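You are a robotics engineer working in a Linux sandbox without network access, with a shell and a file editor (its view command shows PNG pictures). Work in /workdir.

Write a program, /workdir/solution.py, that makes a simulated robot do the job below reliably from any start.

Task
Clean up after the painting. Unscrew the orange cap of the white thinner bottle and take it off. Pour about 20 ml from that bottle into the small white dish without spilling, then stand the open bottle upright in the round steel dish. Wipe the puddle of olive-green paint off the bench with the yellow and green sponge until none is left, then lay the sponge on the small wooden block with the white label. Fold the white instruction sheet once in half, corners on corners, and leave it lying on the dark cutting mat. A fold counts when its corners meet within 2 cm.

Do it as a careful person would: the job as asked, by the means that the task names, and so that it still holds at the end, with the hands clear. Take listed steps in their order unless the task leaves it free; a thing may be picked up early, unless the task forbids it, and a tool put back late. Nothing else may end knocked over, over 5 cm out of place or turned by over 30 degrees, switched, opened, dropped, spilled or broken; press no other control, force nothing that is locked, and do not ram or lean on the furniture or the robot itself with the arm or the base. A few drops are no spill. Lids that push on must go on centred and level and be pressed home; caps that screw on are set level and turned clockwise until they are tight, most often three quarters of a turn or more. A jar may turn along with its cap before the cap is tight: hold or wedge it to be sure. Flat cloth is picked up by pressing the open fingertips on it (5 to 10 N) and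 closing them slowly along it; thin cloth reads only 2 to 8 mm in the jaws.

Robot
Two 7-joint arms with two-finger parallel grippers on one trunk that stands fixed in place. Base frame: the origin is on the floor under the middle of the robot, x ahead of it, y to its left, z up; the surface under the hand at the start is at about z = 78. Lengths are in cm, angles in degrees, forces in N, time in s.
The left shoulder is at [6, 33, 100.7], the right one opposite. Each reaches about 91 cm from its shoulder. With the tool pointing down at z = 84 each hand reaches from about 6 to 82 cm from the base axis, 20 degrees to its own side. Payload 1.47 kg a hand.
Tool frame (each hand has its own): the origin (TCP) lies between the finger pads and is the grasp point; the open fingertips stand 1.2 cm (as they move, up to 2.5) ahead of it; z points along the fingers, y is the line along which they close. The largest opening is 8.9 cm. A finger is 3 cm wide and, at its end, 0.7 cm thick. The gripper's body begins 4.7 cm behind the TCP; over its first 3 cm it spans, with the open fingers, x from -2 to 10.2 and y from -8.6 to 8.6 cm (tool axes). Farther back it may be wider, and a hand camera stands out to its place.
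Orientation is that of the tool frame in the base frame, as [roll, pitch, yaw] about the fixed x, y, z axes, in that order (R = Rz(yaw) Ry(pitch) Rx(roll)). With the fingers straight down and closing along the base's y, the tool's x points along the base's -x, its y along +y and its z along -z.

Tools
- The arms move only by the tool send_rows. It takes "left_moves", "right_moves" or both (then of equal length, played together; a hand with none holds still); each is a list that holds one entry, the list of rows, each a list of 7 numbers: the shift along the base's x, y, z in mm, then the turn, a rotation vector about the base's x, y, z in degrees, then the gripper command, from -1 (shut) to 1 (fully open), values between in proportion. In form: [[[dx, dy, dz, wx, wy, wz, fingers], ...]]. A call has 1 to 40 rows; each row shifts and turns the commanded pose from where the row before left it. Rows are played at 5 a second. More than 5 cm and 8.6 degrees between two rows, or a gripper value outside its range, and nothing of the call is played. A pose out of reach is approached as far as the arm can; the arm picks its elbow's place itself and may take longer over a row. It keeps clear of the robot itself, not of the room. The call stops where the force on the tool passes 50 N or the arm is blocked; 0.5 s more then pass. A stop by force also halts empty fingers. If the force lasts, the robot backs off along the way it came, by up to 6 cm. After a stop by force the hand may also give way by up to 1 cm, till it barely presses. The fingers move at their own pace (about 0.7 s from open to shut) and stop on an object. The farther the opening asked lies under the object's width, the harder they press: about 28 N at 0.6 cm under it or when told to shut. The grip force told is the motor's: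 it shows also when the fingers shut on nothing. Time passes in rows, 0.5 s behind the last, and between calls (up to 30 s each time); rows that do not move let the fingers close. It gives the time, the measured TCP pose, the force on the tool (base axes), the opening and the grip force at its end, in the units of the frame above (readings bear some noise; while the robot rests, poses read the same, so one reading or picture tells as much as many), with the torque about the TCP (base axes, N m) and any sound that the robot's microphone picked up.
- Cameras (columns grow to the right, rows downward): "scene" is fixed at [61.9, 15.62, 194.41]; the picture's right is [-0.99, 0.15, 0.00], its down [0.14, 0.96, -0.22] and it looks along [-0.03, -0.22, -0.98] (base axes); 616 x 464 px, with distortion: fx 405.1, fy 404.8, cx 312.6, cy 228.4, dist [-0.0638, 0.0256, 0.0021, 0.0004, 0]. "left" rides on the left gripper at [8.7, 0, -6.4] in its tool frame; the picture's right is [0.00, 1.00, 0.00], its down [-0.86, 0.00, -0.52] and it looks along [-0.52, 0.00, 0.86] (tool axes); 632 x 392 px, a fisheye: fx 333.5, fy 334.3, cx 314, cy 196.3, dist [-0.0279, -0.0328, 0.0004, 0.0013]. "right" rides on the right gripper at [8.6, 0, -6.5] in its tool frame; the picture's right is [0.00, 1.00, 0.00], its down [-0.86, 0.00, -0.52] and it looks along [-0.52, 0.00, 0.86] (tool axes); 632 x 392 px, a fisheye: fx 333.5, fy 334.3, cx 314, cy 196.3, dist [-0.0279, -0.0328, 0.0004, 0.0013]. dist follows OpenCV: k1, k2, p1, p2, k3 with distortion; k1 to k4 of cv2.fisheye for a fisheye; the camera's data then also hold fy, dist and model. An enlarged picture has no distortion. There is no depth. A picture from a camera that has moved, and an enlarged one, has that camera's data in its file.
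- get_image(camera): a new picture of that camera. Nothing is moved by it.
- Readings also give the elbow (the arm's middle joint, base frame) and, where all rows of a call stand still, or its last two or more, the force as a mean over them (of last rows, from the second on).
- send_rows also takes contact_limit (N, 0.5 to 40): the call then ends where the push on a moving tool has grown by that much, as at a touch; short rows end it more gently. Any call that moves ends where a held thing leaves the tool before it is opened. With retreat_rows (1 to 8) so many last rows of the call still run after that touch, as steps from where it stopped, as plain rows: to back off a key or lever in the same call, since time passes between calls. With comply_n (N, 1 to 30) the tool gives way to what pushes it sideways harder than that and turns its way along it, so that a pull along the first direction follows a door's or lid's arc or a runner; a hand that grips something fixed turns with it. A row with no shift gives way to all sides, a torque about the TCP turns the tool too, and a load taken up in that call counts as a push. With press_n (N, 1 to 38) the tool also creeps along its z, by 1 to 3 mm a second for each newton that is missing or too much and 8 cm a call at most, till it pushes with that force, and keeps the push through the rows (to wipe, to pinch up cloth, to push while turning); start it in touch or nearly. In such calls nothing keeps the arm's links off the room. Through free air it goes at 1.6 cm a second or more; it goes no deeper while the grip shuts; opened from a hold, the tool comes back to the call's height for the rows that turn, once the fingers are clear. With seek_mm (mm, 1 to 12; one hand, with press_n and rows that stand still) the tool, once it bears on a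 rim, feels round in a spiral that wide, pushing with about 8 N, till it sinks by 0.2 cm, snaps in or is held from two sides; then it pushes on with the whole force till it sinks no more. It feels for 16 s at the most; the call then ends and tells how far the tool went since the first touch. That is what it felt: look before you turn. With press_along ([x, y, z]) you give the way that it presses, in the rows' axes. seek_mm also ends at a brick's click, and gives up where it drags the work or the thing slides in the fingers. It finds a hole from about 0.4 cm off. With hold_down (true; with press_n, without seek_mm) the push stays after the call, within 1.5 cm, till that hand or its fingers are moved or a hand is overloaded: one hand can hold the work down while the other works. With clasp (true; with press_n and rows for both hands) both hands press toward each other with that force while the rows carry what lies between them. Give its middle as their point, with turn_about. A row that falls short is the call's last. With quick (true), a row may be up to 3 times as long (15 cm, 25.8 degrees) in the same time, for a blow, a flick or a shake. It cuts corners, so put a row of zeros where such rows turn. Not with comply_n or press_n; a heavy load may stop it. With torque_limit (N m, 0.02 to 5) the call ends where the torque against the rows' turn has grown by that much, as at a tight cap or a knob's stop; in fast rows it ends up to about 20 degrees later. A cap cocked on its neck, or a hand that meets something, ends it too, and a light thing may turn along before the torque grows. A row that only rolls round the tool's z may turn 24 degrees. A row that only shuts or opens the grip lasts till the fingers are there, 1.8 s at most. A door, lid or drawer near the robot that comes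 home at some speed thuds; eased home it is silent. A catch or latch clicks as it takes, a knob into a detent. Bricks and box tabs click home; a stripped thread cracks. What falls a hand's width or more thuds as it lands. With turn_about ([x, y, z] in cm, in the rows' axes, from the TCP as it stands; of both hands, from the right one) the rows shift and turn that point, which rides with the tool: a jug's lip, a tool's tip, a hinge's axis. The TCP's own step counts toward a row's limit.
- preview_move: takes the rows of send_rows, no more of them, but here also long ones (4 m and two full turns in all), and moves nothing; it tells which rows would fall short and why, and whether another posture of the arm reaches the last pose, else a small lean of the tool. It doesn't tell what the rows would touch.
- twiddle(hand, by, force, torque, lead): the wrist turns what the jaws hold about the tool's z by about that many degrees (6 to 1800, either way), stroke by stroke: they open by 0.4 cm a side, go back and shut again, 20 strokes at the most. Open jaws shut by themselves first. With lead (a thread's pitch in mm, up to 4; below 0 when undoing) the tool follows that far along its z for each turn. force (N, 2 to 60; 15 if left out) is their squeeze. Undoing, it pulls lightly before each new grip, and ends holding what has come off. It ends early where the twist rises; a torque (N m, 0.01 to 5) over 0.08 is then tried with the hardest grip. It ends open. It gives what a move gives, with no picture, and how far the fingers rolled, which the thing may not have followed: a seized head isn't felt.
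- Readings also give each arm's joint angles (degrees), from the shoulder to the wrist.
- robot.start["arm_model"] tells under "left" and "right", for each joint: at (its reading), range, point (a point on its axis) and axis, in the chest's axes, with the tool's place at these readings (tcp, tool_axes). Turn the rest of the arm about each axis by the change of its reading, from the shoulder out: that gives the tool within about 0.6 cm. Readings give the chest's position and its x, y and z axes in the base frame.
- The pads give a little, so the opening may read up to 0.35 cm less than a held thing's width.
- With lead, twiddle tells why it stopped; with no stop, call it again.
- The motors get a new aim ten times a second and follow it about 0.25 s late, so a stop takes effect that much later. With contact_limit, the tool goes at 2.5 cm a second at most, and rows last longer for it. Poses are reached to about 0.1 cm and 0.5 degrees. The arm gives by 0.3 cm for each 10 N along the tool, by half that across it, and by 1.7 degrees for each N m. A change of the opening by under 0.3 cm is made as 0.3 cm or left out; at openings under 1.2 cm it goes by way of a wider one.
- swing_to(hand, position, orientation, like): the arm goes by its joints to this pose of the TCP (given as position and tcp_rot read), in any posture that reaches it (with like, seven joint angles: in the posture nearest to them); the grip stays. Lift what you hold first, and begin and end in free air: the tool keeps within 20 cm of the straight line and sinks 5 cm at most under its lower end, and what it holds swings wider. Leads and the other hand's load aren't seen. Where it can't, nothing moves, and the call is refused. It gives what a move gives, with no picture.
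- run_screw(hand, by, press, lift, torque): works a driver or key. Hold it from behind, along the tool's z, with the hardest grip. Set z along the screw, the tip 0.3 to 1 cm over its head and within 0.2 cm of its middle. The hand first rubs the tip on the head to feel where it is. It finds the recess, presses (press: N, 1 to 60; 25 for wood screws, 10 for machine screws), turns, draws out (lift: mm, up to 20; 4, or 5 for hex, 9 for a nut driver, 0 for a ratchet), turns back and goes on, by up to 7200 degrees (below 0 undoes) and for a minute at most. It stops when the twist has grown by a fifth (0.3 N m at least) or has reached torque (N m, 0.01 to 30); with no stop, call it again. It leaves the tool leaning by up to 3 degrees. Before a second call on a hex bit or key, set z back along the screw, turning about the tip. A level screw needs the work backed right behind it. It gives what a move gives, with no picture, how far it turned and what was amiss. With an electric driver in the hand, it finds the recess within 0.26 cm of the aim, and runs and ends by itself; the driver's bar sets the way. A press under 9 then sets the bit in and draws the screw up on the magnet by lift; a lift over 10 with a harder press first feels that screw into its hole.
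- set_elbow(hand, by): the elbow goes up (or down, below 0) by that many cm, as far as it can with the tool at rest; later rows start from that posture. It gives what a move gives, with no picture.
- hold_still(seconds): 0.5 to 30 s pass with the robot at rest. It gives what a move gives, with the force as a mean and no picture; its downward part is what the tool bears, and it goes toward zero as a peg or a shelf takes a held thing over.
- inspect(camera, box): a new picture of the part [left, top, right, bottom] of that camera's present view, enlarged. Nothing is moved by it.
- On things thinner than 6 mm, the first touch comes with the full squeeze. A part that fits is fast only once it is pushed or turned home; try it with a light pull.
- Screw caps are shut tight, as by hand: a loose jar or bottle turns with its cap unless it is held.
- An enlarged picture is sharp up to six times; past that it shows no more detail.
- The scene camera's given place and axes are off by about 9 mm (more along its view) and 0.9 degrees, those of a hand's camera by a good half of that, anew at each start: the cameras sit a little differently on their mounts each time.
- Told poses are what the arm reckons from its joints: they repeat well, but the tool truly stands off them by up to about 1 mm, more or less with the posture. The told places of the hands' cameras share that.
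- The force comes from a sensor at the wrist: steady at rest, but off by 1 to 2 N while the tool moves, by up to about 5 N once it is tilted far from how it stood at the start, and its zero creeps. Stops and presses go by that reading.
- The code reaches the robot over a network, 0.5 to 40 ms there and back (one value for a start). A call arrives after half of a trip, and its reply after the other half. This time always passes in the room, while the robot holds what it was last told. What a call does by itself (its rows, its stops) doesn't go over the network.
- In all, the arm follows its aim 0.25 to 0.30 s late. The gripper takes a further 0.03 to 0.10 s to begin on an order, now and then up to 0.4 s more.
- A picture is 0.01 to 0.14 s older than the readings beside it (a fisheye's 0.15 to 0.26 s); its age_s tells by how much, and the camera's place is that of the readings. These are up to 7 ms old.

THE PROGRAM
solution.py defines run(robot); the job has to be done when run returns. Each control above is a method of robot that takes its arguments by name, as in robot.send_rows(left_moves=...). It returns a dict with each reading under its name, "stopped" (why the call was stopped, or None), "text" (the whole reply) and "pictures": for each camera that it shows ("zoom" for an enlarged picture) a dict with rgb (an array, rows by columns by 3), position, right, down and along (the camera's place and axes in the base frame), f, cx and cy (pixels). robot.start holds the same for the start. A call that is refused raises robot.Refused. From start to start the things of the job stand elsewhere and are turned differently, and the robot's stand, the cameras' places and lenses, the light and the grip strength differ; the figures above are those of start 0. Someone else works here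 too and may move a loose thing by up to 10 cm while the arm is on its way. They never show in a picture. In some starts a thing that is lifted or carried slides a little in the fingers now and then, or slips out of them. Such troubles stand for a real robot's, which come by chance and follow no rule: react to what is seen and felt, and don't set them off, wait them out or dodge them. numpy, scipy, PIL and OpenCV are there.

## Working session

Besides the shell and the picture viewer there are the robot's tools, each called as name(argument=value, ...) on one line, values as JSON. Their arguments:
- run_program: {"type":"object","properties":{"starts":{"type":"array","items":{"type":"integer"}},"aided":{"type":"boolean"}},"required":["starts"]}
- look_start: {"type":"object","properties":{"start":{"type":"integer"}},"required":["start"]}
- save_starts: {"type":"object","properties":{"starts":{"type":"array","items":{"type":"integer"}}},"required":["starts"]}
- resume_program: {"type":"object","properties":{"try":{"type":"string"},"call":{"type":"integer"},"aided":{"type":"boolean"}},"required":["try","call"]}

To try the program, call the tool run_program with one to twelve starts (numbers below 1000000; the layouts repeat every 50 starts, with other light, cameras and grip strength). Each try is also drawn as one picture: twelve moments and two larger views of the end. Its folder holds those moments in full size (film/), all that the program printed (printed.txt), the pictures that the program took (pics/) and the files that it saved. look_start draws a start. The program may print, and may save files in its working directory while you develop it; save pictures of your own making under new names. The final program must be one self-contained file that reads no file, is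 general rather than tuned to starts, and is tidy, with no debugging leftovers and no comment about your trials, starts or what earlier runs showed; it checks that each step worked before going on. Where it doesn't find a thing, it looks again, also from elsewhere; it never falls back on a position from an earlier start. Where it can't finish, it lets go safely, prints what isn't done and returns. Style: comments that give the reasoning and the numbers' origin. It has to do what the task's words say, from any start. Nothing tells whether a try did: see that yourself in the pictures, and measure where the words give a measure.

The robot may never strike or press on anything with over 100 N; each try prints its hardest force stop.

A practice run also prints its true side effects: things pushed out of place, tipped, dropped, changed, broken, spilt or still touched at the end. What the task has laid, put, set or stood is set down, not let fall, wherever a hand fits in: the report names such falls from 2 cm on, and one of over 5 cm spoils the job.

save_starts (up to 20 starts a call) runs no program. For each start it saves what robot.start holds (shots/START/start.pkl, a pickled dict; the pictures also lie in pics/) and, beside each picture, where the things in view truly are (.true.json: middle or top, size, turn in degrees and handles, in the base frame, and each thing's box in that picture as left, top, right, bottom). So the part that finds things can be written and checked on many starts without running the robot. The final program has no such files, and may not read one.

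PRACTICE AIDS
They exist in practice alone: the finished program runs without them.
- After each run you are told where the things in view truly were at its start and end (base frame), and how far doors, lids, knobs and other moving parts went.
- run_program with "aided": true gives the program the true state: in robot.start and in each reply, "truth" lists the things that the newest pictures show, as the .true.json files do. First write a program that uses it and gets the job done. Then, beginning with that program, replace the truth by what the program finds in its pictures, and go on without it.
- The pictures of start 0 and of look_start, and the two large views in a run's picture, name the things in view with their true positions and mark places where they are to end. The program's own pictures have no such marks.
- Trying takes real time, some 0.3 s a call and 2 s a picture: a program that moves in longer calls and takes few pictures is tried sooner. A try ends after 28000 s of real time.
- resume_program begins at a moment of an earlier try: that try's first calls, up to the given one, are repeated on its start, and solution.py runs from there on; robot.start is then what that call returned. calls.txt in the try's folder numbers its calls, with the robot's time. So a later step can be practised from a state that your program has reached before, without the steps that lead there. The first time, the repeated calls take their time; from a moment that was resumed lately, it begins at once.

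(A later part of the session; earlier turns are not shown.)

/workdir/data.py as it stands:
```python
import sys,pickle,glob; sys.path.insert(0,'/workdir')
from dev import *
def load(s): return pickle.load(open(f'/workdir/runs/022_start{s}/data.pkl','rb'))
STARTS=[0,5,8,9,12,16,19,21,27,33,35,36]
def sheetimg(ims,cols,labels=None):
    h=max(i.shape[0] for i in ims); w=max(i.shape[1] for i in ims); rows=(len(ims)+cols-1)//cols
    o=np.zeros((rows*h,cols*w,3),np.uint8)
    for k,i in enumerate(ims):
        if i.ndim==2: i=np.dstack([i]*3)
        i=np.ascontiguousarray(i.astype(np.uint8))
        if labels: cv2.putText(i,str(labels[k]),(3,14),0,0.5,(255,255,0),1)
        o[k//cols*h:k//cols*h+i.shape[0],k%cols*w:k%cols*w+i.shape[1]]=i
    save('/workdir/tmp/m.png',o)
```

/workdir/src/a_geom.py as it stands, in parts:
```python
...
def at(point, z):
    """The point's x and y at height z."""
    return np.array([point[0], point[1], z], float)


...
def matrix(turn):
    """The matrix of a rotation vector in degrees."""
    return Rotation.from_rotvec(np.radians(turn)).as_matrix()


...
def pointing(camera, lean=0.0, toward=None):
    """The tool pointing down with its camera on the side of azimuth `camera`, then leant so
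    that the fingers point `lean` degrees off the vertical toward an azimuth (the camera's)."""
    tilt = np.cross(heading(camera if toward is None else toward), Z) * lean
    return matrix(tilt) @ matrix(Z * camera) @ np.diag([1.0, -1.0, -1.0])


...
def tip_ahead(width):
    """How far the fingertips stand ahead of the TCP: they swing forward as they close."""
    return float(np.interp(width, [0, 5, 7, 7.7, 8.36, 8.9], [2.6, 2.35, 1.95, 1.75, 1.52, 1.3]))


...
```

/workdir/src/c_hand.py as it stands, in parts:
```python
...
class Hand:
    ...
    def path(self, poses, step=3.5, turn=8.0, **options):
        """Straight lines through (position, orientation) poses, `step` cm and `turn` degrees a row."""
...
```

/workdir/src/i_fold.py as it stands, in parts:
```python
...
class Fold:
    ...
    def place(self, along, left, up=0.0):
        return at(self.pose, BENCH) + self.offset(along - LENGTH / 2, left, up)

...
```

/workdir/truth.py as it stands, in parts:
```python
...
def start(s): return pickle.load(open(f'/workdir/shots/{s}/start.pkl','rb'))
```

```bash
cd /workdir && for s in 1 9 12 23; do echo "=== $s"; grep -v -E "  found |  dab|  press|  end 0|  mouth \[ *-?0" runs/033_start$s/log.txt | cut -c1-200 | head -80; done
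```

```text
=== 1
  calib 1233 898 0.098 [ 0.57 -0.1  -0.74 -0.32  0.38  0.21 -1.04 -0.21 -0.04  0.06 -0.08 -0.18]
DONE the whole job 22.7
  hold right 4.33 27.4
  STOP right 9 (right hand): the force on the tool changed by as much as was asked; the commanded pose now l
  set down True -0.030000000000001137
  hold left 2.56 27.8
  hold right 4.35 27.2
  twiddle  3.84 [ 0.3 -0.3  0.2] [-0.6  5.1 -2.8]
  twiddle it has come off its thread and is still held 2.56 [ 0.4 -0.2  0. ] [-0.6  5.  -3.1]
DONE opening the bottle, and so pouring and standing it in the steel dish 114.1
  STOP left 9 (left hand): the force on the tool changed by as much as was asked; the commanded pose now li
  set down True 0.0
DONE laying the cap aside 127.6
  tilt 66.0 0.0 140.8
  tilt 71.0 0.0 145.0
  tilt 76.0 0.0 149.3
  tilt 78.0 0.0 153.1
  tilt 80.0 0.0 156.6
  tilt 82.0 0.0 160.4
  tilt 84.0 0.0 164.2
  tilt 86.0 0.0 168.6
  tilt 88.0 5.7 172.4
  tilt 89.6 10.4 176.0
  tilt 90.97750672041333 15.7 179.6
  tilt 91.58908663920171 20.0 183.2
  settled 22.40980600800213 22.13566096170291
DONE pouring 20 ml into the white dish 201.5
  hold left 2.09 27.3
  STOP left 9 (left hand): the force on the tool changed by as much as was asked; the commanded pose now li
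  set down True -0.030000000000001137
DONE standing the bottle in the steel dish 239.6
DONE clearing the hands 241.2
  hold left 4.68 8.5
  STOP left 10 (left hand): the force on the tool changed by as much as was asked; the commanded pose now l
  set down True -0.09999999999999432
  SHORT right [-0.05 -9.61  1.36] [ 0.06  0.08 20.1 ] [  66.8   54.3  -38.3   36.8 -149.8  -94.8   95. ]
  SHORT right [-0.08 -9.35  1.3 ] [ 0.06  0.08 19.6 ] [  63.2   55.4  -27.4   31.8 -157.7  -95.6   98.7]
FAIL wiping up the paint Trouble("the right hand can't get to [35. 20. 98.]") "/workdir/src/c_hand.py", line 99, in travel     self.arrive(pos, rot)     ~~~~~~~~~~~^^^^^^^^^^   
  SHORT right [-0.04 -9.24  1.32] [-0.01  0.14 19.6 ] [  62.9   55.8  -27.1   30.9 -157.8  -95.8   98.9]
  SHORT right [-0.08 -9.16  1.32] [-0.15  0.13 19.4 ] [  63.    55.8  -27.1   30.9 -157.7  -95.8   98.7]
FAIL laying the sponge on the block Trouble("the right hand can't get to [35. 20. 98.]") "/workdir/src/c_hand.py", line 99, in travel     self.arrive(pos, rot)     ~~~~~~~~~~~^^^^^^^^^^   
DONE clearing the hands 278.4
  plan (0, 2.5, 0, 46) 2.2875
  STOP left 5 (left hand): the force on the tool changed by as much as was asked; the commanded pose now li
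  mouth [2.95 2.55 2.25 2.5  2.65 2.5  1.95 1.15 0.5 ] 0.0 2.2
  sides 0.36 10.45 -10.45
  STOP left 6 (left hand): the force on the tool changed by as much as was asked; the commanded pose now li
  covered 0.8287793 0.65298486
  STOP right 4 (right hand): the force on the tool changed by as much as was asked; the commanded pose now l
  STOP left 9 (left hand): the force on the tool changed by as much as was asked; the commanded pose now li
  mismatch 0.5209513171631425
DONE folding the sheet 405.9
DONE clearing the hands 407.5
Not done: wiping up the paint (the right hand can't get to [35. 20. 98.]); laying the sponge on the block (the right hand can't get to [35. 20. 98.])
=== 9
  calib 933 762 0.08 [-0.07 -0.13  0.06 -0.42 -0.26 -0.02 -0.14  0.22  0.66 -0.14 -0.    0.33]
DONE the whole job 31.9
  hold right 4.35 27.6
  STOP right 9 (right hand): the force on the tool changed by as much as was asked; the commanded pose now l
  set down True 0.11999999999999034
  hold left 2.56 28.1
  hold right 4.29 28.3
  twiddle  3.87 [ 0.   0.  -0.6] [ 0.4 -1.9 -0.4]
  twiddle it has come off its thread and is still held 2.56 [-0.2  0.  -0.3] [ 0.1 -2.1 -0.7]
DONE opening the bottle, and so pouring and standing it in the steel dish 122.2
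  STOP left 9 (left hand): the force on the tool changed by as much as was asked; the commanded pose now li
  set down True 0.01999999999999602
DONE laying the cap aside 135.8
  tilt 66.0 0.0 148.2
  tilt 71.0 0.0 152.3
  tilt 76.0 0.0 156.4
  tilt 78.0 0.0 160.4
  tilt 80.0 0.0 164.3
  tilt 82.0 0.0 168.0
  tilt 84.0 0.0 171.7
  tilt 86.0 0.0 175.4
  tilt 88.0 1.6 178.8
  tilt 90.0 7.2 182.6
  tilt 91.6 13.4 186.0
  tilt 92.54392791967722 19.7 189.6
  settled 23.236980782115545 23.236980782115545
DONE pouring 20 ml into the white dish 207.8
  hold left 2.08 27.8
  STOP left 9 (left hand): the force on the tool changed by as much as was asked; the commanded pose now li
  set down True -0.06999999999999318
DONE standing the bottle in the steel dish 245.3
DONE clearing the hands 246.9
  hold left 4.64 8.0
  STOP left 9 (left hand): the force on the tool changed by as much as was asked; the commanded pose now li
  set down True 0.04999999999999716
  hold right 4.56 7.9
  paint 0 2.441 303.9
  plan 30 [array([34.46,  2.82]), array([41.96, -1.93])]
  STOP right 4 (right hand): the force on the tool changed by as much as was asked; the commanded pose now l
  STOP right 4 (right hand): the force on the tool changed by as much as was asked; the commanded pose now l
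  paint 1 0.039 338.6
  plan 30 [array([40.96, -5.18])]
  STOP right 3 (right hand): the force on the tool changed by as much as was asked; the commanded pose now l
  paint 2 0.0 354.5
DONE wiping up the paint 354.5
  STOP right 9 (right hand): the force on the tool changed by as much as was asked; the commanded pose now l
  set down True 0.09999999999999432
  lying [(array([ 29.1 , -46.16,  17.56]), np.float64(0.9373605251312256))] [ 28.94 -46.19  17.05]
DONE laying the sponge on the block 374.8
DONE clearing the hands 376.4
  plan (0, 2.5, 0, 46) 2.2875
  STOP left 5 (left hand): the force on the tool changed by as much as was asked; the commanded pose now li
  mouth [2.35 2.05 2.   2.4  2.6  2.45 1.85 0.95 0.3 ] 0.0 2.1999999999999997
  sides 0.38 10.5 -10.4
  STOP left 6 (left hand): the force on the tool changed by as much as was asked; the commanded pose now li
  covered 0.90612066 0.71697676
  STOP right 4 (right hand): the force on the tool changed by as much as was asked; the commanded pose now l
  STOP left 9 (left hand): the force on the tool changed by as much as was asked; the commanded pose now li
  mismatch 0.22095131716314348
DONE folding the sheet 496.4
DONE clearing the hands 498.8
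The job is done.
=== 12
  calib 1240 819 0.115 [ 0.23 -0.16 -0.23  0.18 -0.41 -0.06  0.04 -0.33  0.25 -0.31  0.54 -0.62]
DONE the whole job 22.9
  hold right 4.36 27.6
  STOP right 9 (right hand): the force on the tool changed by as much as was asked; the commanded pose now l
  set down True 0.0799999999999983
  hold left 2.55 27.8
  hold right 4.36 28.1
  twiddle  3.85 [ 0.3 -0.1  0. ] [ 0.   0.1 -1.7]
  twiddle it has come off its thread and is still held 2.55 [-0.1  0.   0.2] [ 0.1  0.  -1.3]
DONE opening the bottle, and so pouring and standing it in the steel dish 112.6
  STOP left 9 (left hand): the force on the tool changed by as much as was asked; the commanded pose now li
  set down True 0.030000000000001137
DONE laying the cap aside 126.3
  tilt 66.0 0.0 138.3
  tilt 71.0 0.0 142.5
  tilt 76.0 0.0 146.7
  tilt 78.0 0.0 150.7
  tilt 80.0 0.0 154.4
  tilt 82.0 0.0 158.2
  tilt 84.0 0.0 161.8
  tilt 86.0 3.4 165.6
  tilt 87.6 0.0 169.2
  tilt 89.6 12.1 172.7
  tilt 90.72590269908008 18.9 176.3
  tilt 91.12590269908009 23.5 179.9
  settled 27.155684220772134 27.440388797766193
DONE pouring 20 ml into the white dish 198.4
  hold left 2.09 28.1
  STOP left 9 (left hand): the force on the tool changed by as much as was asked; the commanded pose now li
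  set down True 0.06999999999999318
DONE standing the bottle in the steel dish 235.7
DONE clearing the hands 237.2
  SHORT right [ -0.48 -14.02   2.09] [ 0.02  0.1  17.13] [  64.4   53.   -37.8   37.8 -150.6  -95.   151.6]
  SHORT right [ -0.66 -13.27   1.89] [-0.57  0.2  15.63] [  56.4   53.    -7.4   32.6 -174.   -94.1  160.3]
FAIL wiping up the paint Trouble("the right hand can't get to [37. 23. 98.]") "/workdir/src/c_hand.py", line 99, in travel     self.arrive(pos, rot)     ~~~~~~~~~~~^^^^^^^^^^   
  SHORT right [ -0.67 -13.12   1.75] [-0.48  0.19 15.63] [  56.4   54.2   -7.5   30.6 -173.8  -94.9  160.4]
  SHORT right [ -0.77 -12.91   1.72] [-0.58  0.2  15.13] [  56.4   55.6   -7.5   28.2 -173.7  -95.9  160.2]
FAIL laying the sponge on the block Trouble("the right hand can't get to [37. 23. 98.]") "/workdir/src/c_hand.py", line 99, in travel     self.arrive(pos, rot)     ~~~~~~~~~~~^^^^^^^^^^   
DONE clearing the hands 250.1
  plan (1, 2.5, 0, 46) 2.2875
  STOP left 4 (left hand): the force on the tool changed by as much as was asked; the commanded pose now li
  mouth [2.95 1.95 1.75 2.6  2.95 2.95 2.3  1.3  0.5 ] 0.25 2.1875
  sides 0.37 10.95 -9.95
  STOP left 8 (left hand): the arm was blocked (forearm on something outside); the commanded pose is now th
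  covered 0.96050483 0.7685538
  RETRY the flap doesn't come over
  plan (1, 0, 0, 46) 2.6
  STOP left 5 (left hand): the force on the tool changed by as much as was asked; the commanded pose now li
  mouth [2.95 2.95 2.95 2.95 2.95 2.95 2.95 2.95 2.95] 0.0 2.2
  sides 0.37 10.25 -10.65
  STOP left 8 (left hand): the force on the tool changed by as much as was asked; the commanded pose now li
  covered 0.7782441 0.7074894
  STOP right 4 (right hand): the force on the tool changed by as much as was asked; the commanded pose now l
  STOP left 9 (left hand): the force on the tool changed by as much as was asked; the commanded pose now li
  mismatch 3.520951317163132
  STOP left 8 (left hand): the force on the tool changed by as much as was asked; the commanded pose now li
  mismatch 3.6209513171631316
FAIL folding the sheet Trouble("the folded sheet's corners don't meet") "/workdir/src/j_run.py", line 14, in attempt     step(*arguments)     ~~~~^^^^^^^^^^^^   
DONE clearing the hands 507.9
Not done: wiping up the paint (the right hand can't get to [37. 23. 98.]); laying the sponge on the block (the right hand can't get to [37. 23. 98.]); folding the sheet (the folded sheet's corners don
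=== 23
  calib 1244 1000 0.084 [-0.16  0.38 -0.71  0.03 -0.02 -0.63  0.08  0.14 -0.5   0.22  0.73  0.06]
DONE the whole job 22.3
  hold right 4.37 27.7
  STOP right 8 (right hand): the force on the tool changed by as much as was asked; the commanded pose now l
  set down True 0.14000000000000057
  hold left 2.55 27.5
  hold right 4.33 27.6
  twiddle  3.88 [-0.4  0.   0. ] [-0.4  0.3  0. ]
  twiddle it has come off its thread and is still held 2.55 [-0.4  0.4  0. ] [-0.5  0.5 -0.1]
DONE opening the bottle, and so pouring and standing it in the steel dish 110.6
  STOP left 9 (left hand): the force on the tool changed by as much as was asked; the commanded pose now li
  set down True 0.010000000000005116
DONE laying the cap aside 124.0
  tilt 66.0 0.0 136.8
  tilt 71.0 0.0 140.8
  tilt 76.0 0.0 144.9
  tilt 78.0 0.0 148.6
  tilt 80.0 0.0 152.1
  tilt 82.0 0.0 155.9
  tilt 84.0 0.0 159.4
  tilt 86.0 2.1 163.2
  tilt 88.0 7.9 166.7
  tilt 89.6 13.6 170.1
  tilt 90.5072884916209 16.5 173.6
  tilt 91.006671092882 22.1 177.1
  settled 24.623192363662845 24.902768500696943
DONE pouring 20 ml into the white dish 195.2
  hold left 2.09 27.7
  STOP left 9 (left hand): the force on the tool changed by as much as was asked; the commanded pose now li
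  set down True -0.04000000000000625
DONE standing the bottle in the steel dish 233.0
DONE clearing the hands 234.6
  hold left 4.52 8.1
  STOP left 8 (left hand): the force on the tool changed by as much as was asked; the commanded pose now li
  set down True 0.2400000000000091
  SHORT right [  1.14 -32.01   4.21] [ 0.02  0.1  -7.2 ] [ 102.7   54.5 -109.3  107.4 -129.6  -94.7  175.2]
  SHORT right [  1.14 -31.76   4.11] [-0.43  0.39 -7.1 ] [ 103.    54.5 -109.4  107.7 -129.   -94.4  175.3]
FAIL wiping up the paint Trouble("the right hand can't get to [32. 22. 98.]") "/workdir/src/c_hand.py", line 99, in travel     self.arrive(pos, rot)     ~~~~~~~~~~~^^^^^^^^^^   
  SHORT right [  1.14 -31.58   4.03] [-0.43  0.39 -7.2 ] [ 103.    54.7 -109.1  107.5 -128.8  -94.4  175.6]
  SHORT right [  1.13 -31.33   3.8 ] [-0.43  0.39 -7.2 ] [ 103.    54.9 -108.8  107.4 -128.5  -94.3  175.8]
FAIL laying the sponge on the block Trouble("the right hand can't get to [32. 22. 98.]") "/workdir/src/c_hand.py", line 99, in travel     self.arrive(pos, rot)     ~~~~~~~~~~~^^^^^^^^^^   
DONE clearing the hands 271.0
  plan (-1, 2.5, -40, 46) 1.0375
  STOP left 5 (left hand): the force on the tool changed by as much as was asked; the commanded pose now li
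  SHORT right [-1.08 -5.09  1.09] [-5.94 -1.57  4.13] [ 103.8   72.5 -105.    94.8 -136.2  -71.2  137.7]
  SHORT right [-1.09 -5.08  1.1 ] [-6.08 -1.58  4.12] [ 103.9   72.4 -105.    94.8 -136.1  -71.2  137.7]
  RETRY the right hand can't get to [44. -1. 98.]
  STOP left 1 (left hand): the held thing left the tool; the commanded pose is now the measured one
  plan (0, 0, -40, 46) 1.6
  STOP left 5 (left hand): the force on the tool changed by as much as was asked; the commanded pose now li
  SHORT right [-0.88 -4.21  0.87] [-5.17 -1.42  3.5 ] [ 102.9   72.8 -104.    92.6 -136.6  -71.4  138.7]
  SHORT right [-0.66 -2.87  0.68] [-3.25 -0.8   2.17] [  93.5   94.8 -125.1   92.8 -112.1  -89.2  124.5]
  RETRY the right hand can't get to [44. -1. 98.]
  STOP left 1 (left hand): the held thing left the tool; the commanded pose is now the measured one
  plan (-1, 0, -40, 46) 0.6628446057956472
  STOP left 5 (left hand): the force on the tool changed by as much as was asked; the commanded pose now li
  SHORT right [-0.41 -1.62  0.39] [-1.71 -0.49  1.28] [  97.2   85.1 -113.7   89.4 -123.3  -78.5  129.6]
  SHORT right [-0.43 -1.64  0.42] [-1.85 -0.51  1.27] [  97.3   85.  -113.7   89.6 -123.2  -78.4  129.5]
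  RETRY the right hand can't get to [46. -3. 98.]
  STOP left 1 (left hand): the held thing left the tool; the commanded pose is now the measured one
  plan (-1, 0, -40, 42) 0.7666666666666668
  STOP left 5 (left hand): the force on the tool changed by as much as was asked; the commanded pose now li
  SHORT right [-0.29 -0.95  0.12] [-1.01 -0.39  0.81] [  94.5   78.8 -108.    85.1 -126.5  -76.8  130.7]
  SHORT right [-0.31 -0.99  0.17] [-1.15 -0.41  0.81] [  94.7   78.7 -108.    85.3 -126.5  -76.7  130.6]
  RETRY the right hand can't get to [47. -3. 98.]
  STOP left 1 (left hand): the held thing left the tool; the commanded pose is now the measured one
FAIL folding the sheet Trouble("the right hand can't get to [47. -3. 98.]") "/workdir/src/c_hand.py", line 99, in travel     self.arrive(pos, rot)     ~~~~~~~~~~~^^^^^^^^^^   
DONE clearing the hands 373.5
Not done: wiping up the paint (the right hand can't get to [32. 22. 98.]); laying the sponge on the block (the right hand can't get to [32. 22. 98.]); folding the sheet (the right hand can't get to [4
```

View /workdir/runs/033_start9/film.png

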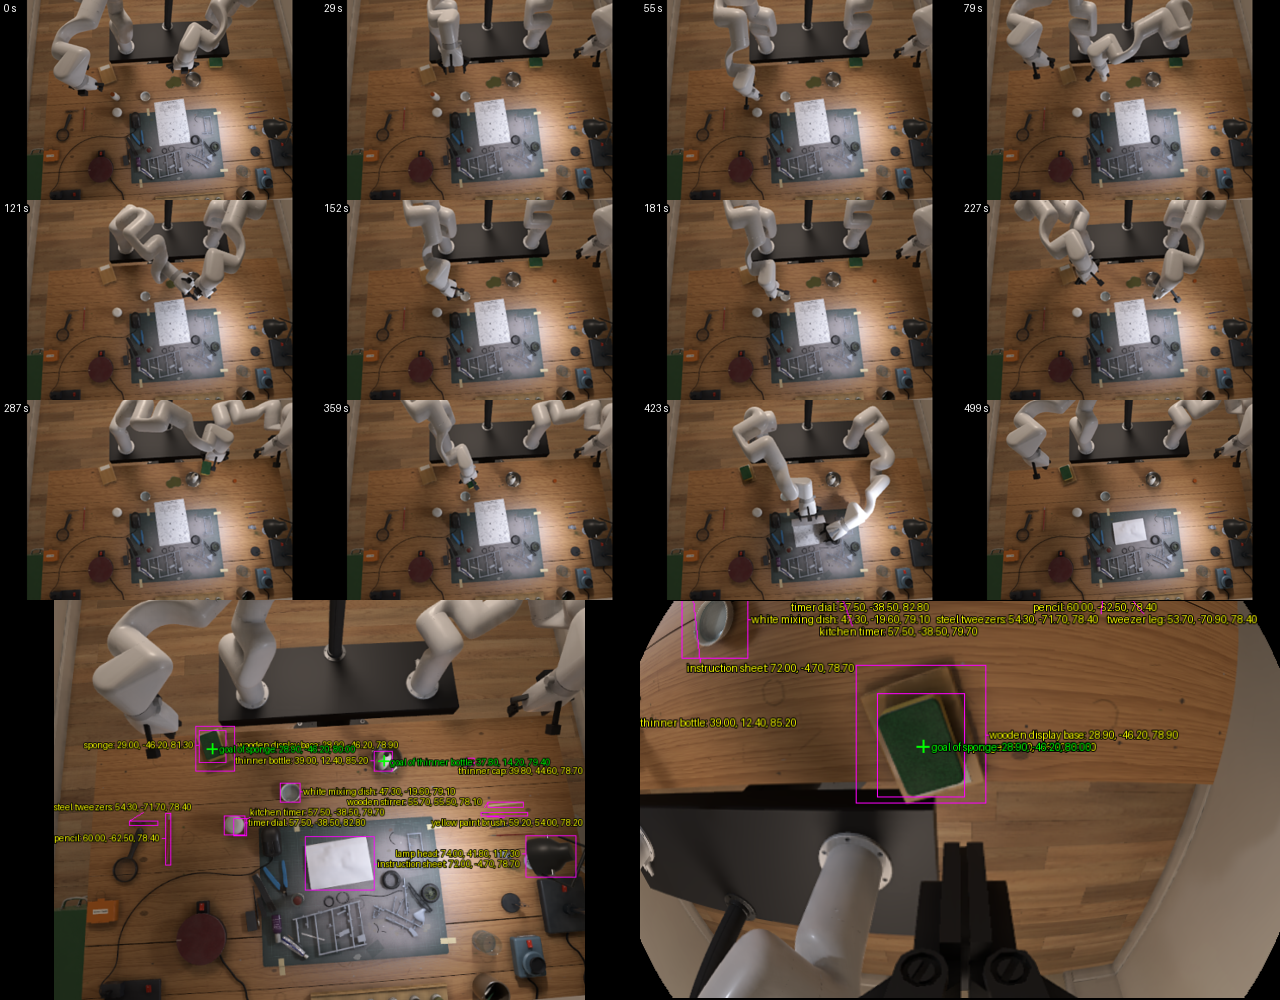

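```bash
cd /workdir && ls runs/033_start12 runs/033_start12/film; sed -n 95,140p runs/033_start12/calls.txt | cut -c1-200; python - <<'E'
import pickle,numpy as np
s=pickle.load(open('shots/0/start.pkl','rb'))
for side in ('left','right'):
    m=s['arm_model'][side]
    print(side,type(m))
    print(m)
E
```

```text
runs/033_start12:
calls.txt
film
film.png
log.pkl
log.txt
pics
printed.txt
solution.py

runs/033_start12/film:
00_0s.png
01_36s.png
02_56s.png
03_82s.png
04_126s.png
05_149s.png
06_189s.png
07_226s.png
08_286s.png
09_359s.png
10_423s.png
11_508s.png
95 214.7 s send_rows
96 218.3 s send_rows
97 220.5 s send_rows
98 223.9 s send_rows
99 224.3 s get_image
100 225.9 s send_rows
101 226.9 s send_rows
102 229.2 s send_rows
103 230.4 s send_rows
104 231.6 s send_rows
105 232.4 s send_rows
106 232.8 s inspect
107 235.7 s send_rows
108 236.4 s send_rows
109 237.2 s send_rows
110 241.5 s send_rows
111 242.6 s send_rows
112 243.4 s send_rows
113 244.2 s send_rows
114 244.9 s send_rows
115 245.7 s send_rows
116 250.1 s send_rows
117 254.5 s send_rows
118 255.7 s send_rows
119 256.1 s get_image
120 258.3 s send_rows
121 259.8 s send_rows
122 261.6 s send_rows
123 262.7 s send_rows
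124 263.5 s send_rows
125 264.7 s send_rows
126 266.9 s send_rows
127 270.3 s send_rows
128 272.9 s send_rows
129 273.3 s get_image
130 275.7 s send_rows
131 277.1 s send_rows
132 279.1 s send_rows
133 280.8 s send_rows
134 281.2 s get_image
135 284.1 s send_rows
136 285.9 s send_rows
137 288.0 s send_rows
138 288.7 s send_rows
139 292.3 s send_rows
140 293.5 s send_rows
left <class 'dict'>
{'at': [51.1, -17.57, -12.98, 112.76, -4.11, 84.37, -140.93], 'range': [[-175.0, 175.0], [-116.0, 118.0], [-175.0, 175.0], [-3.0, 181.0], [-175.0, 175.0], [-95.0, 178.0], [-175.0, 175.0]], 'point': [[6.0, 33.0, 0.0], [6.0, 33.0, 0.0], [0.45, 39.88, 27.93], [4.43, 36.83, 29.48], [31.8, 15.27, 33.83], [31.8, 15.27, 33.83], [37.72, 10.5, 24.14]], 'axis': [[0.0, 0.0, -1.0], [0.7783, 0.6279, 0.0], [0.1895, -0.2349, -0.9533], [0.624, 0.7785, -0.0678], [-0.7724, 0.6276, 0.0975], [0.6308, 0.7759, 0.0035], [-0.0027, -0.0023, 1.0]], 'slides': [False, False, False, False, False, False, False], 'tcp': [37.76, 10.53, 9.16], 'tool_axes': [[-1.0, 0.0008, -0.0027], [0.0008, 1.0, 0.0023], [0.0027, 0.0023, -1.0]]}
right <class 'dict'>
{'at': [63.78, -33.99, -37.0, 126.84, -19.87, 82.0, -145.3], 'range': [[-175.0, 175.0], [-116.0, 118.0], [-175.0, 175.0], [-3.0, 181.0], [-175.0, 175.0], [-95.0, 178.0], [-175.0, 175.0]], 'point': [[6.0, -33.0, 0.0], [6.0, -33.0, 0.0], [-1.24, -47.69, 24.29], [3.13, -45.97, 26.64], [33.36, -28.26, 29.07], [33.36, -28.26, 29.07], [39.61, -23.95, 19.36]], 'axis': [[0.0, 0.0, 1.0], [-0.8971, 0.4418, 0.0], [-0.247, -0.5015, 0.8292], [-0.4959, 0.8005, 0.3364], [0.8144, 0.5633, -0.1398], [-0.5689, 0.8224, -0.0001], [-0.0004, -0.0005, -1.0]], 'slides': [False, False, False, False, False, False, False], 'tcp': [39.6, -23.95, 4.38], 'tool_axes': [[-1.0, 0.0004, 0.0004], [0.0004, 1.0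, -0.0005], [-0.0004, -0.0005, -1.0]]}
```

View /workdir/runs/033_start12/film.png

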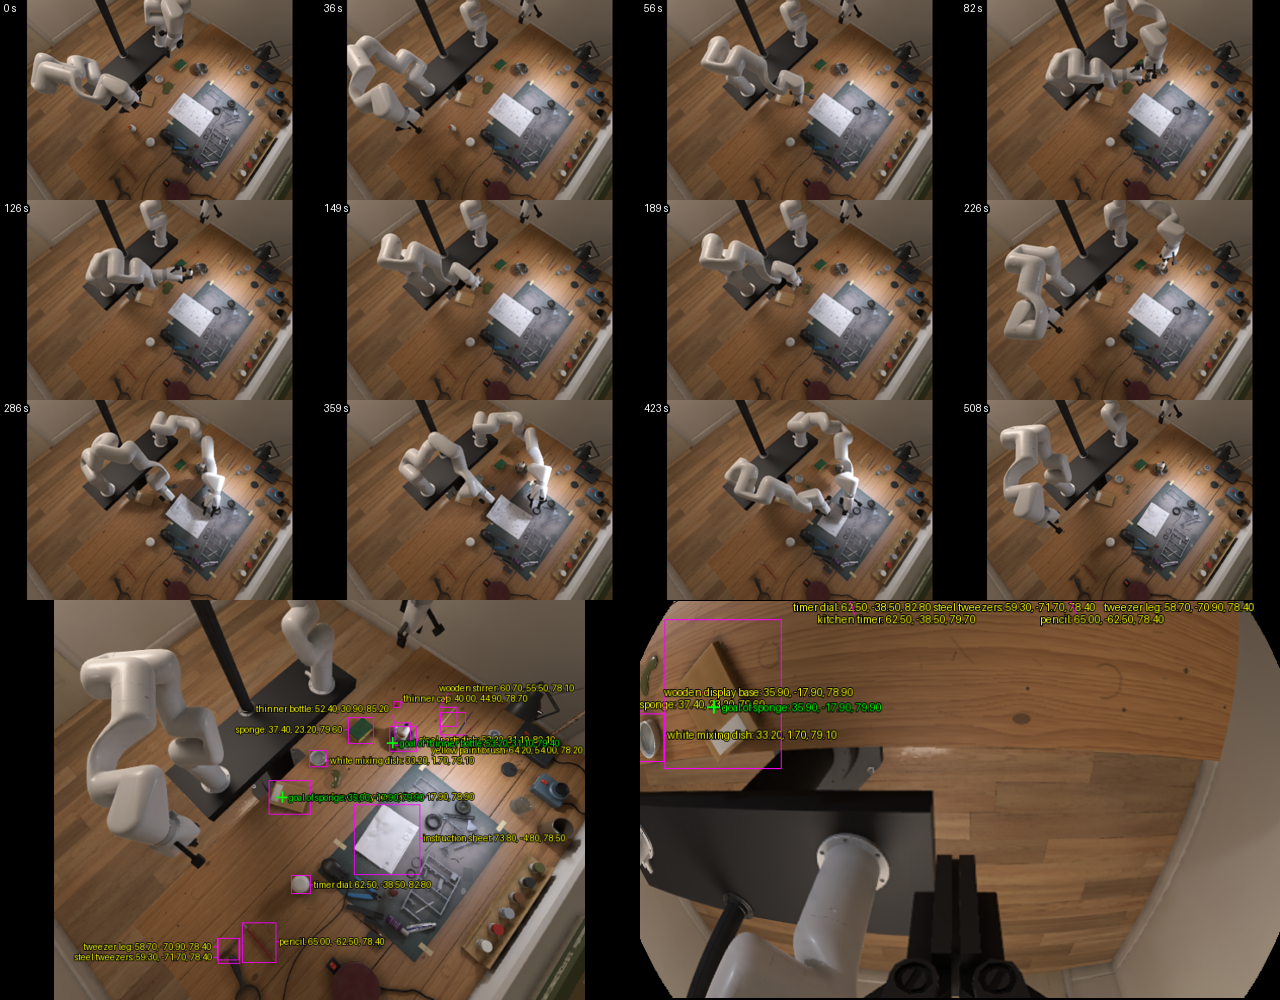

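```bash
cd /workdir && grep -n -E "steel|  end|sheet|sides|RETRY|mismatch|press" runs/033_start12/log.txt | cut -c1-170; for s in 1 9 23; do grep "steel dish \[" runs/033_start$s/log.txt; done; python - <<'E'
import pickle,numpy as np
T=pickle.load(open('tmp/alltruth.pkl','rb'))
print(type(T), list(T)[:3] if isinstance(T,dict) else len(T))
k=list(T)[0]; print(T[k].keys() if isinstance(T[k],dict) else T[k])
E
cat tmp/plans.py
```

```text
4:  found steel dish [52.75 31.26  0.  ] [np.float64(0.29)]
7:  found sheet [70.54 -2.3   4.21] [np.float64(0.47), np.float64(0.3)]
18:DONE opening the bottle, and so pouring and standing it in the steel dish 112.6
54:  found steel dish [52.87 31.12  0.  ] [np.float64(0.78)]
58:DONE standing the bottle in the steel dish 235.7
67:  found sheet [70.64 -2.36  4.19] [np.float64(0.68), np.float64(0.41), np.float64(0.32)]
71:  end 0.35 -0.15 1.56
72:  sides 0.37 10.95 -9.95
74:  press [ 1.3 -0.1 -0.5] [ 34.9   40.1  101.68]
76:  end 0.1 4.2 8.82
77:  end 0.1 4.2 8.82
78:  end 0.1 4.2 8.82
79:  end 0.1 4.2 8.82
80:  end 0.1 4.2 8.82
81:  RETRY the flap doesn't come over
82:  found sheet [71.89 -4.96  7.9 ] [np.float64(0.61), np.float64(0.32)]
83:  found sheet [71.83 -5.    7.67] [np.float64(0.55), np.float64(0.31), np.float64(0.29)]
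87:  end 0.35 -0.3 -0.09
88:  sides 0.37 10.25 -10.65
90:  press [0.  1.  4.6] [34.89 39.9  99.9 ]
92:  end 0.35 2.05 -0.42
95:  press [-0.5  1.1  4.7] [ 33.61  32.38 111.82]
105:  end 0.32 0.8 1.23
106:  end 0.45 0.8 0.9
107:  mismatch 3.520951317163132
109:  press [0.  0.2 4.5] [ 33.59  32.6  111.82]
119:  end 0.32 0.8 0.9
120:  end 0.45 0.85 0.57
121:  mismatch 3.6209513171631316
122:FAIL folding the sheet Trouble("the folded sheet's corners don't meet") "/workdir/src/j_run.py", line 14, in attempt     step(*arguments)     ~~~~^^^^^^^^^^^^   
124:Not done: wiping up the paint (the right hand can't get to [37. 23. 98.]); laying the sponge on the block (the right hand can't get to [37. 23. 98.]); folding the she
  found steel dish [45.18 39.81  0.  ] [np.float64(0.57)]
  found steel dish [45.07 39.74  0.  ] [np.float64(0.86)]
  found steel dish [37.61 14.25  0.  ] [np.float64(0.58)]
  found steel dish [37.62 14.29  0.  ] [np.float64(0.69)]
  found steel dish [47.94 21.96  0.  ] [np.float64(0.31)]
  found steel dish [47.93 21.95  0.  ] [np.float64(0.64)]
<class 'dict'> [0, 1, 2]
dict_keys(['thinner bottle', 'white mixing dish', 'dish', 'sponge', 'wooden display base', 'instruction sheet', 'cutting mat', 'thinner cap', 'timer dial', 'steel parts dish', 'kitchen timer', 'black computer mouse', 'left mouse button', 'right mouse button'])
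import sys,io,contextlib; sys.path.insert(0,'/workdir'); sys.path.insert(0,'/workdir/tmp')
from data import *
from i_fold import *
from rooms import room_of
class J: left=right=None
out=[]
for s in range(40):
    room=room_of(s)[0]; J.room=room; room.taken[BLOCK]=(7,5,0,79.8)
    room.poses.pop(CAP,None); room.poses[BOTTLE]=room.poses[STEEL]; room.poses[SPONGE]=room.poses[BLOCK]; room.taken[SPONGE]=(4.2,2.7,0.5,83)
    f=Fold(J); p=room.poses[SHEET]; f.pose=np.r_[p[:2],wrap(p[2],180)]
    with contextlib.redirect_stdout(io.StringIO()): c=f.plan([2.5,4])
    pts=np.vstack([hand_points(a,b,0) for a,b in f.entry(*c[2:])]); r=room.clearance(pts-f.offset(*c[:2]),[SHEET])
    if c!=(0,2.5,0,46) or r<1.3: print(s,p[:2],c,round(r,1))
```

```bash
cd /workdir && cat > tmp/kin.py <<'E'
import sys,pickle; sys.path.insert(0,'/workdir'); sys.path.insert(0,'/workdir/src')
import numpy as np
from scipy.spatial.transform import Rotation as Ro
from scipy.optimize import least_squares
S=pickle.load(open('/workdir/shots/0/start.pkl','rb'))
CH=np.array([0,0,100.7])
def fk(side,q):
    m=S['arm_model'][side]; P=np.array(m['point'],float); A=np.array(m['axis'],float); A/=np.linalg.norm(A,axis=1)[:,None]
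    R=np.eye(3); t=np.zeros(3); pts=[]; axs=[]
    for i in range(7):
        pts.append(R@P[i]+t+CH); axs.append(R@A[i])
        r=Ro.from_rotvec(A[i]*np.radians(q[i]-m['at'][i])).as_matrix()
        t=t+R@(P[i]-r@P[i]); R=R@r
    return R@np.array(m['tcp'])+t+CH, R@np.array(m['tool_axes']).T, np.array(pts), np.array(axs)
def ik(side,pos,rot,q0,w=0.002,elbow=None):
    rg=np.array(S['arm_model'][side]['range'])
    def f(q):
        p,R,pts,_=fk(side,q)
        r=[p-pos, np.degrees(Ro.from_matrix(R@rot.T).as_rotvec())*0.3, w*(q-q0)]
        if elbow is not None: r.append(0.02*(pts[3]-elbow))
        return np.concatenate(r)
    s=least_squares(f,np.clip(q0,rg[:,0]+.1,rg[:,1]-.1),bounds=(rg[:,0],rg[:,1]))
    return s.x,np.linalg.norm(s.fun[:6])
if __name__=='__main__':
    np.set_printoptions(precision=1,suppress=True,linewidth=160)
    print(fk('right',[66.8,54.3,-38.3,36.8,-149.8,-94.8,95.]))
    T=pickle.load(open('/workdir/tmp/alltruth.pkl','rb'))
    for s in T:
        t=T[s]; g=lambda n: np.array(t[n].get('middle',t[n].get('top')))[:2] if n in t else None
        print(s,g('steel parts dish'),g('instruction sheet'),g('sponge'),g('white mixing dish'),g('thinner bottle'),g('wooden display base'))
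E
python tmp/kin.py
```

```text
(array([35. , 10.9, 99.3]), array([[-0.6,  0.8,  0. ],
       [ 0.8,  0.6, -0. ],
       [-0. ,  0. , -1. ]]), array([[  6. , -33. , 100.7],
       [  6. , -33. , 100.7],
       [ 15.4, -11.1, 117.8],
       [ 19.3, -10.2, 114.5],
       [ 40.3,  16.3, 124. ],
       [ 40.3,  16.3, 124. ],
       [ 34.9,  10.9, 114.3]]), array([[ 0. ,  0. ,  1. ],
       [-0.9,  0.4,  0. ],
       [ 0.3,  0.7,  0.6],
       [-0.6,  0.6, -0.5],
       [ 0.7,  0.7,  0.1],
       [ 0.7, -0.7,  0. ],
       [ 0. , -0. , -1. ]]))Traceback (most recent call last):
  File "/workdir/tmp/kin.py", line 30, in <module>
    print(s,g('steel parts dish'),g('instruction sheet'),g('sponge'),g('white mixing dish'),g('thinner bottle'),g('wooden display base'))
            ~^^^^^^^^^^^^^^^^^^^^
  File "/workdir/tmp/kin.py", line 29, in <lambda>
    t=T[s]; g=lambda n: np.array(t[n].get('middle',t[n].get('top')))[:2] if n in t else None
                        ~~~~~~~~~~~~~~~~~~~~~~~~~~~~~~~~~~~~~~~~~~~~^^^^
IndexError: too many indices for array: array is 0-dimensional, but 1 were indexed
```

```bash
cd /workdir && python - <<'E'
import pickle,numpy as np
np.set_printoptions(precision=0,suppress=True,linewidth=160)
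T=pickle.load(open('/workdir/tmp/alltruth.pkl','rb'))
print(T[0]['sponge'])
for s in T:
    t=T[s]
    def g(n):
        if n not in t: return None
        v=t[n]
        for k in v:
            if 'middle' in k or 'top' in k or 'cent' in k: return np.array(v[k])[:2]
    print(s,g('steel parts dish'),g('instruction sheet'),g('sponge'),g('white mixing dish'),g('thinner bottle'),g('wooden display base'))
E
```

```text
{'name': 'sponge', 'centre': [44.8, 37.0, 79.6], 'corners': [[49.2, 33.9, 80.9], [49.3, 39.9, 79.7], [40.4, 40.1, 78.3], [40.3, 34.1, 79.7]], 'top_z': 81.2, 'box': [473, 111, 537, 186]}
0 [34. 24.] [71.  2.] [45. 37.] [ 50. -29.] [ 45. -40.] [ 34. -18.]
1 [45. 40.] [66. -2.] [31. 34.] [ 33. -22.] [ 43. -27.] [ 33. -35.]
2 [53. 36.] [71.  2.] [40. 26.] [32.  2.] [ 35. -14.] [ 34. -33.]
3 None [66.  2.] [44. 17.] [ 32. -27.] [ 42. -16.] [ 36. -43.]
4 [43. 20.] [66. -2.] [46. 35.] [ 45. -31.] [ 46. -41.] [ 41. -15.]
5 [32. 30.] [66.  8.] [39. 43.] [36. -1.] [ 28. -23.] [ 33. -37.]
6 None [66. -2.] [42. 16.] [ 47. -21.] [ 45. -32.] [ 29. -45.]
7 [45. 28.] [66.  2.] [27. 33.] [34. -9.] [ 47. -13.] [ 34. -24.]
8 [44. 46.] [66.  8.] [27. 20.] [27. -2.] [ 42. -22.] [41. -3.]
9 [38. 14.] [66. -2.] [25. 32.] [ 47. -20.] [ 47. -40.] [ 29. -46.]
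10 None [66. -2.] [36. 10.] [35. -9.] [ 34. -42.] [ 33. -30.]
11 [43. 21.] [71.  2.] [46. 41.] [ 52. -22.] [ 45. -39.] [ 34. -39.]
12 [53. 31.] [71. -2.] [37. 23.] [33.  2.] [ 46. -41.] [ 36. -18.]
13 None [66.  2.] [31. 27.] [ 44. -30.] [ 43. -40.] [ 32. -29.]
14 None [66. -2.] [49. 18.] [ 32. -13.] [ 36. -47.] [ 29. -32.]
15 None [66. -2.] [31. 15.] [ 32. -15.] [ 47. -34.] [ 35. -29.]
16 [46. 30.] [66.  2.] [30. 35.] [27. -5.] [ 26. -20.] [ 36. -46.]
17 None [66.  2.] [33. 20.] [ 41. -11.] [32. -2.] [ 39. -44.]
18 [33. 20.] [66.  2.] [32. 38.] [27. -1.] [36. -9.] [ 43. -38.]
19 [26. 39.] [61.  2.] [39. 21.] [ 28. -19.] [32. -6.] [ 38. -37.]
20 [32. 45.] [66.  8.] [29. 20.] [26.  4.] [ 27. -17.] [ 38. -36.]
21 None [61. -2.] [29. 21.] [ 29. -23.] [ 39. -17.] [ 27. -41.]
22 [47. 43.] [66.  2.] [32. 31.] [ 32. -23.] [ 29. -32.] [ 40. -38.]
23 [48. 22.] [66.  2.] [27. 36.] [42. -4.] [ 47. -39.] [ 29. -31.]
24 [28. 33.] [66. -2.] [43. 39.] [ 45. -27.] [ 40. -41.] [ 31. -40.]
25 [37. 36.] [66.  2.] [40. 22.] [28.  6.] [ 43. -33.] [ 29. -28.]
26 None [61. -2.] [33. 13.] [ 40. -25.] [ 42. -43.] [ 28. -12.]
27 None [61. -2.] [25. 19.] [ 44. -31.] [ 30. -38.] [ 32. -17.]
28 None [61.  2.] [36. 21.] [39. -7.] [ 40. -24.] [ 27. -38.]
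29 [47. 38.] [66.  2.] [33. 33.] [32. -8.] [ 43. -23.] [ 40. -35.]
30 None [66. -2.] [44. 14.] [ 41. -11.] [ 47. -38.] [ 29. -33.]
31 [44. 43.] [66. -2.] [28. 34.] [ 35. -14.] [ 45. -23.] [ 34. -43.]
32 None [71. -2.] [36. 12.] [ 53. -35.] [ 44. -39.] [ 36. -23.]
33 None [71. -2.] [36. 20.] [ 46. -12.] [ 52. -49.] [ 34. -48.]
34 [44. 32.] [61.  2.] [24. 20.] [ 40. -10.] [ 36. -39.] [24. -7.]
35 [38. 49.] [66.  8.] [41. 31.] [32. -1.] [45.  0.] [ 28. -28.]
36 [39. 24.] [66.  8.] [38. 41.] [ 26. -25.] [47.  3.] [ 42. -18.]
37 [28. 37.] [66.  2.] [48. 37.] [29. -4.] [ 48. -28.] [ 34. -28.]
38 [48. 38.] [66. -2.] [27. 26.] [42. -9.] [ 48. -27.] [ 33. -39.]
39 [43. 40.] [61.  2.] [29. 28.] [31. -8.] [ 43. -31.] [ 27. -37.]
```

```bash
cd /workdir && cat > tmp/k3.py <<'E'
import sys; sys.path.insert(0,'/workdir/tmp')
from kin import *
from a_geom import *
np.set_printoptions(precision=1,suppress=True,linewidth=170)
def hold(sheet,place,toward,lean,cam,w):
    rot=pointing(sheet[2]+toward+cam,lean,sheet[2]+toward)
    p=at(sheet,78)+matrix(Z*sheet[2])@[place[0]-14.85,place[1],place[2]]
    return p-rot[:,2]*tip_ahead(w),rot
for sheet in ([69.8,-4.9,4.2],[65.7,-5,4.2],[65.7,5,4.2],[60.7,-5,4.2]):
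  for toward,lean,cam in ((-68,57,0),(-60,40,90),(-68,45,0),(-90,50,0)):
    pos,rot=hold(np.array(sheet),(26.5,7.3,0.3),toward,lean,cam,4.5)
    for el in ([34.9,40.1,101.7],[30,33,130]):
        q,e=ik('left',pos,rot,np.array([0,40,0,100,0,60,-60.]),elbow=np.array(el))
        p,R,pts,ax=fk('left',q)
        a=pts[4]; d=ax[4]*np.sign(ax[4]@(pts[3]-a)); b=a+d*34.25
        print(sheet[:2],toward,lean,cam,'err %.1f'%e,'q',q.round(),'elbow',pts[3],'wrist',a,'fore root',b)
E
python tmp/k3.py
```

```text
[69.8, -4.9] -68 57 0 err 0.0 q [-18.  80.  58.  69.  -4.  20. -73.] elbow [ 35.2  38.  103.1] wrist [63.8 21.5 91.2] fore root [ 41.   42.4 105.8]
[69.8, -4.9] -68 57 0 err 0.0 q [   3.   64.   18.   65.   62.   33. -106.] elbow [ 34.4  29.8 109. ] wrist [64.8 19.3 94.8] fore root [ 39.4  30.5 114.8]
[69.8, -4.9] -60 40 90 err 0.0 q [ -9.  71.  46.  65. -23.  26.  52.] elbow [ 35.2  34.  106.6] wrist [64.7 18.7 95.2] fore root [ 40.6  37.3 111. ]
[69.8, -4.9] -60 40 90 err 0.0 q [ 9. 62. 15. 64. 30. 28. 23.] elbow [ 33.6  27.3 110.2] wrist [64.  15.6 97.1] fore root [ 38.3  27.5 116.4]
[69.8, -4.9] -68 45 0 err 0.0 q [-13.  77.  54.  62. -21.  30. -53.] elbow [ 35.4  35.6 104.2] wrist [65.6 20.6 94.2] fore root [ 40.8  39.9 107.9]
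[69.8, -4.9] -68 45 0 err 0.0 q [  5.  64.  19.  61.  36.  33. -81.] elbow [ 34.3  28.9 108.9] wrist [65.3 17.8 96.6] fore root [ 39.   29.7 115. ]
[69.8, -4.9] -90 50 0 err 1.1 q [  1.  88.  48.  23.   2.  61. -86.] elbow [35.3 28.7 98.2] wrist [69.9 23.4 95. ] fore root [ 38.3  34.  103. ]
[69.8, -4.9] -90 50 0 err 1.1 q [  1.  88.  46.  24.   4.  61. -87.] elbow [35.4 28.8 98.3] wrist [69.9 23.4 95.1] fore root [ 38.4  33.8 103.3]
[65.7, -5] -68 57 0 err 0.0 q [-25.  77.  59.  84.  -9.  12. -69.] elbow [ 34.3  41.4 104.8] wrist [59.7 21.7 90.8] fore root [ 40.7  45.1 106.9]
[65.7, -5] -68 57 0 err 0.0 q [   3.   56.   18.   78.   73.   31. -116.] elbow [ 33.   30.1 113. ] wrist [61.5 18.8 95.9] fore root [ 38.4  30.3 118.5]
[65.7, -5] -60 40 90 err 0.0 q [-16.  66.  48.  80. -32.  20.  60.] elbow [ 34.2  37.  109.2] wrist [61.1 19.6 94.8] fore root [ 40.4  39.8 113.1]
[65.7, -5] -60 40 90 err 0.0 q [ 7. 53. 17. 80. 36. 21. 17.] elbow [ 32.1  28.  114.2] wrist [60.  14.9 97.6] fore root [ 37.4  27.7 119.8]
[65.7, -5] -68 45 0 err 0.0 q [-21.  73.  57.  78. -30.  23. -45.] elbow [ 34.5  39.4 106.3] wrist [61.8 21.3 93.6] fore root [ 40.6  43.2 109.3]
[65.7, -5] -68 45 0 err 0.0 q [  3.  56.  21.  77.  43.  26. -89.] elbow [ 32.8  29.8 113.2] wrist [61.5 17.1 97.3] fore root [ 38.2  30.1 118.8]
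[65.7, -5] -90 50 0 err 0.0 q [-13.  80.  55.  53.  -5.  50. -83.] elbow [ 35.6  35.5 103. ] wrist [67.7 23.8 95. ] fore root [ 40.2  40.5 106.7]
[65.7, -5] -90 50 0 err 0.0 q [   2.   69.   17.   52.   41.   56. -101.] elbow [ 35.1  30.2 106.6] wrist [67.8 22.3 96.8] fore root [ 39.1  31.5 113. ]
[65.7, 5] -68 57 0 err 0.0 q [-35.  72.  58.  89.   7.  19. -87.] elbow [ 32.   45.9 107.3] wrist [59.9 30.4 92.7] fore root [ 37.9  50.3 109.8]
[65.7, 5] -68 57 0 err 0.0 q [  -2.   52.    9.   83.   76.   42. -121.] elbow [ 32.3  33.1 114.7] wrist [61.9 28.7 96.3] fore root [ 37.7  33.4 120.2]
[65.7, 5] -60 40 90 err 0.0 q [-25.  60.  45.  89. -11.  19.  38.] elbow [ 32.2  41.  112.3] wrist [60.1 27.2 96. ] fore root [ 38.2  43.9 116.3]
[65.7, 5] -60 40 90 err 0.0 q [ 2. 48. 12. 86. 49. 27.  2.] elbow [ 31.2  31.2 116.4] wrist [60.6 23.4 98.9] fore root [ 36.6  31.1 122. ]
[65.7, 5] -68 45 0 err 0.0 q [-32.  68.  55.  85. -16.  25. -61.] elbow [ 32.4  44.2 108.7] wrist [61.2 29.7 94.8] fore root [ 38.1  48.3 111.9]
[65.7, 5] -68 45 0 err 0.0 q [  -2.   51.   13.   82.   53.   35. -101.] elbow [ 32.   32.6 115.3] wrist [62.1 26.1 98.5] fore root [ 37.2  33.  120.9]
[65.7, 5] -90 50 0 err 0.0 q [-22.  75.  50.  58.   3.  55. -92.] elbow [ 34.6  40.2 105.1] wrist [67.7 33.  95.9] fore root [ 38.6  45.2 109.4]
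[65.7, 5] -90 50 0 err 0.0 q [  -4.   65.   10.   56.   46.   64. -109.] elbow [ 34.8  33.9 108.3] wrist [68.2 31.7 97.5] fore root [ 38.8  34.9 114.8]
[60.7, -5] -68 57 0 err 0.0 q [-32.  74.  60.  99. -14.   4. -65.] elbow [ 32.9  44.3 106.5] wrist [54.8 22.  90.3] fore root [ 39.9  47.3 108. ]
[60.7, -5] -68 57 0 err 0.0 q [   2.   48.   19.   92.   85.   29. -127.] elbow [ 31.   30.5 116.7] wrist [57.5 18.6 96.9] fore root [ 36.9  30.2 121.7]
[60.7, -5] -60 40 90 err 0.0 q [-21.  61.  49.  95. -39.  13.  70.] elbow [ 32.8  39.2 112. ] wrist [56.8 20.5 94.4] fore root [ 39.4  41.3 115.5]
[60.7, -5] -60 40 90 err 0.0 q [ 5. 46. 21. 94. 44. 14. 10.] elbow [ 30.1  28.9 117.7] wrist [55.3 14.2 98.2] fore root [ 35.9  28.2 122.7]
[60.7, -5] -68 45 0 err 0.0 q [-28.  69.  58.  93. -39.  16. -36.] elbow [ 33.2  42.4 108.4] wrist [57.4 22.2 93.1] fore root [ 39.8  45.5 110.9]
[60.7, -5] -68 45 0 err 0.0 q [  0.  48.  24.  92.  52.  20. -97.] elbow [ 30.9  30.7 116.9] wrist [56.9 16.4 98.1] fore root [ 36.8  30.6 121.9]
[60.7, -5] -90 50 0 err 0.0 q [-25.  75.  61.  77. -13.  39. -78.] elbow [ 34.2  41.3 105.6] wrist [62.8 24.2 94.5] fore root [ 39.9  45.7 108.3]
[60.7, -5] -90 50 0 err 0.0 q [   1.   56.   17.   75.   49.   49. -110.] elbow [ 33.1  31.  113. ] wrist [63.2 21.6 97.6] fore root [ 38.1  31.5 118.8]
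```

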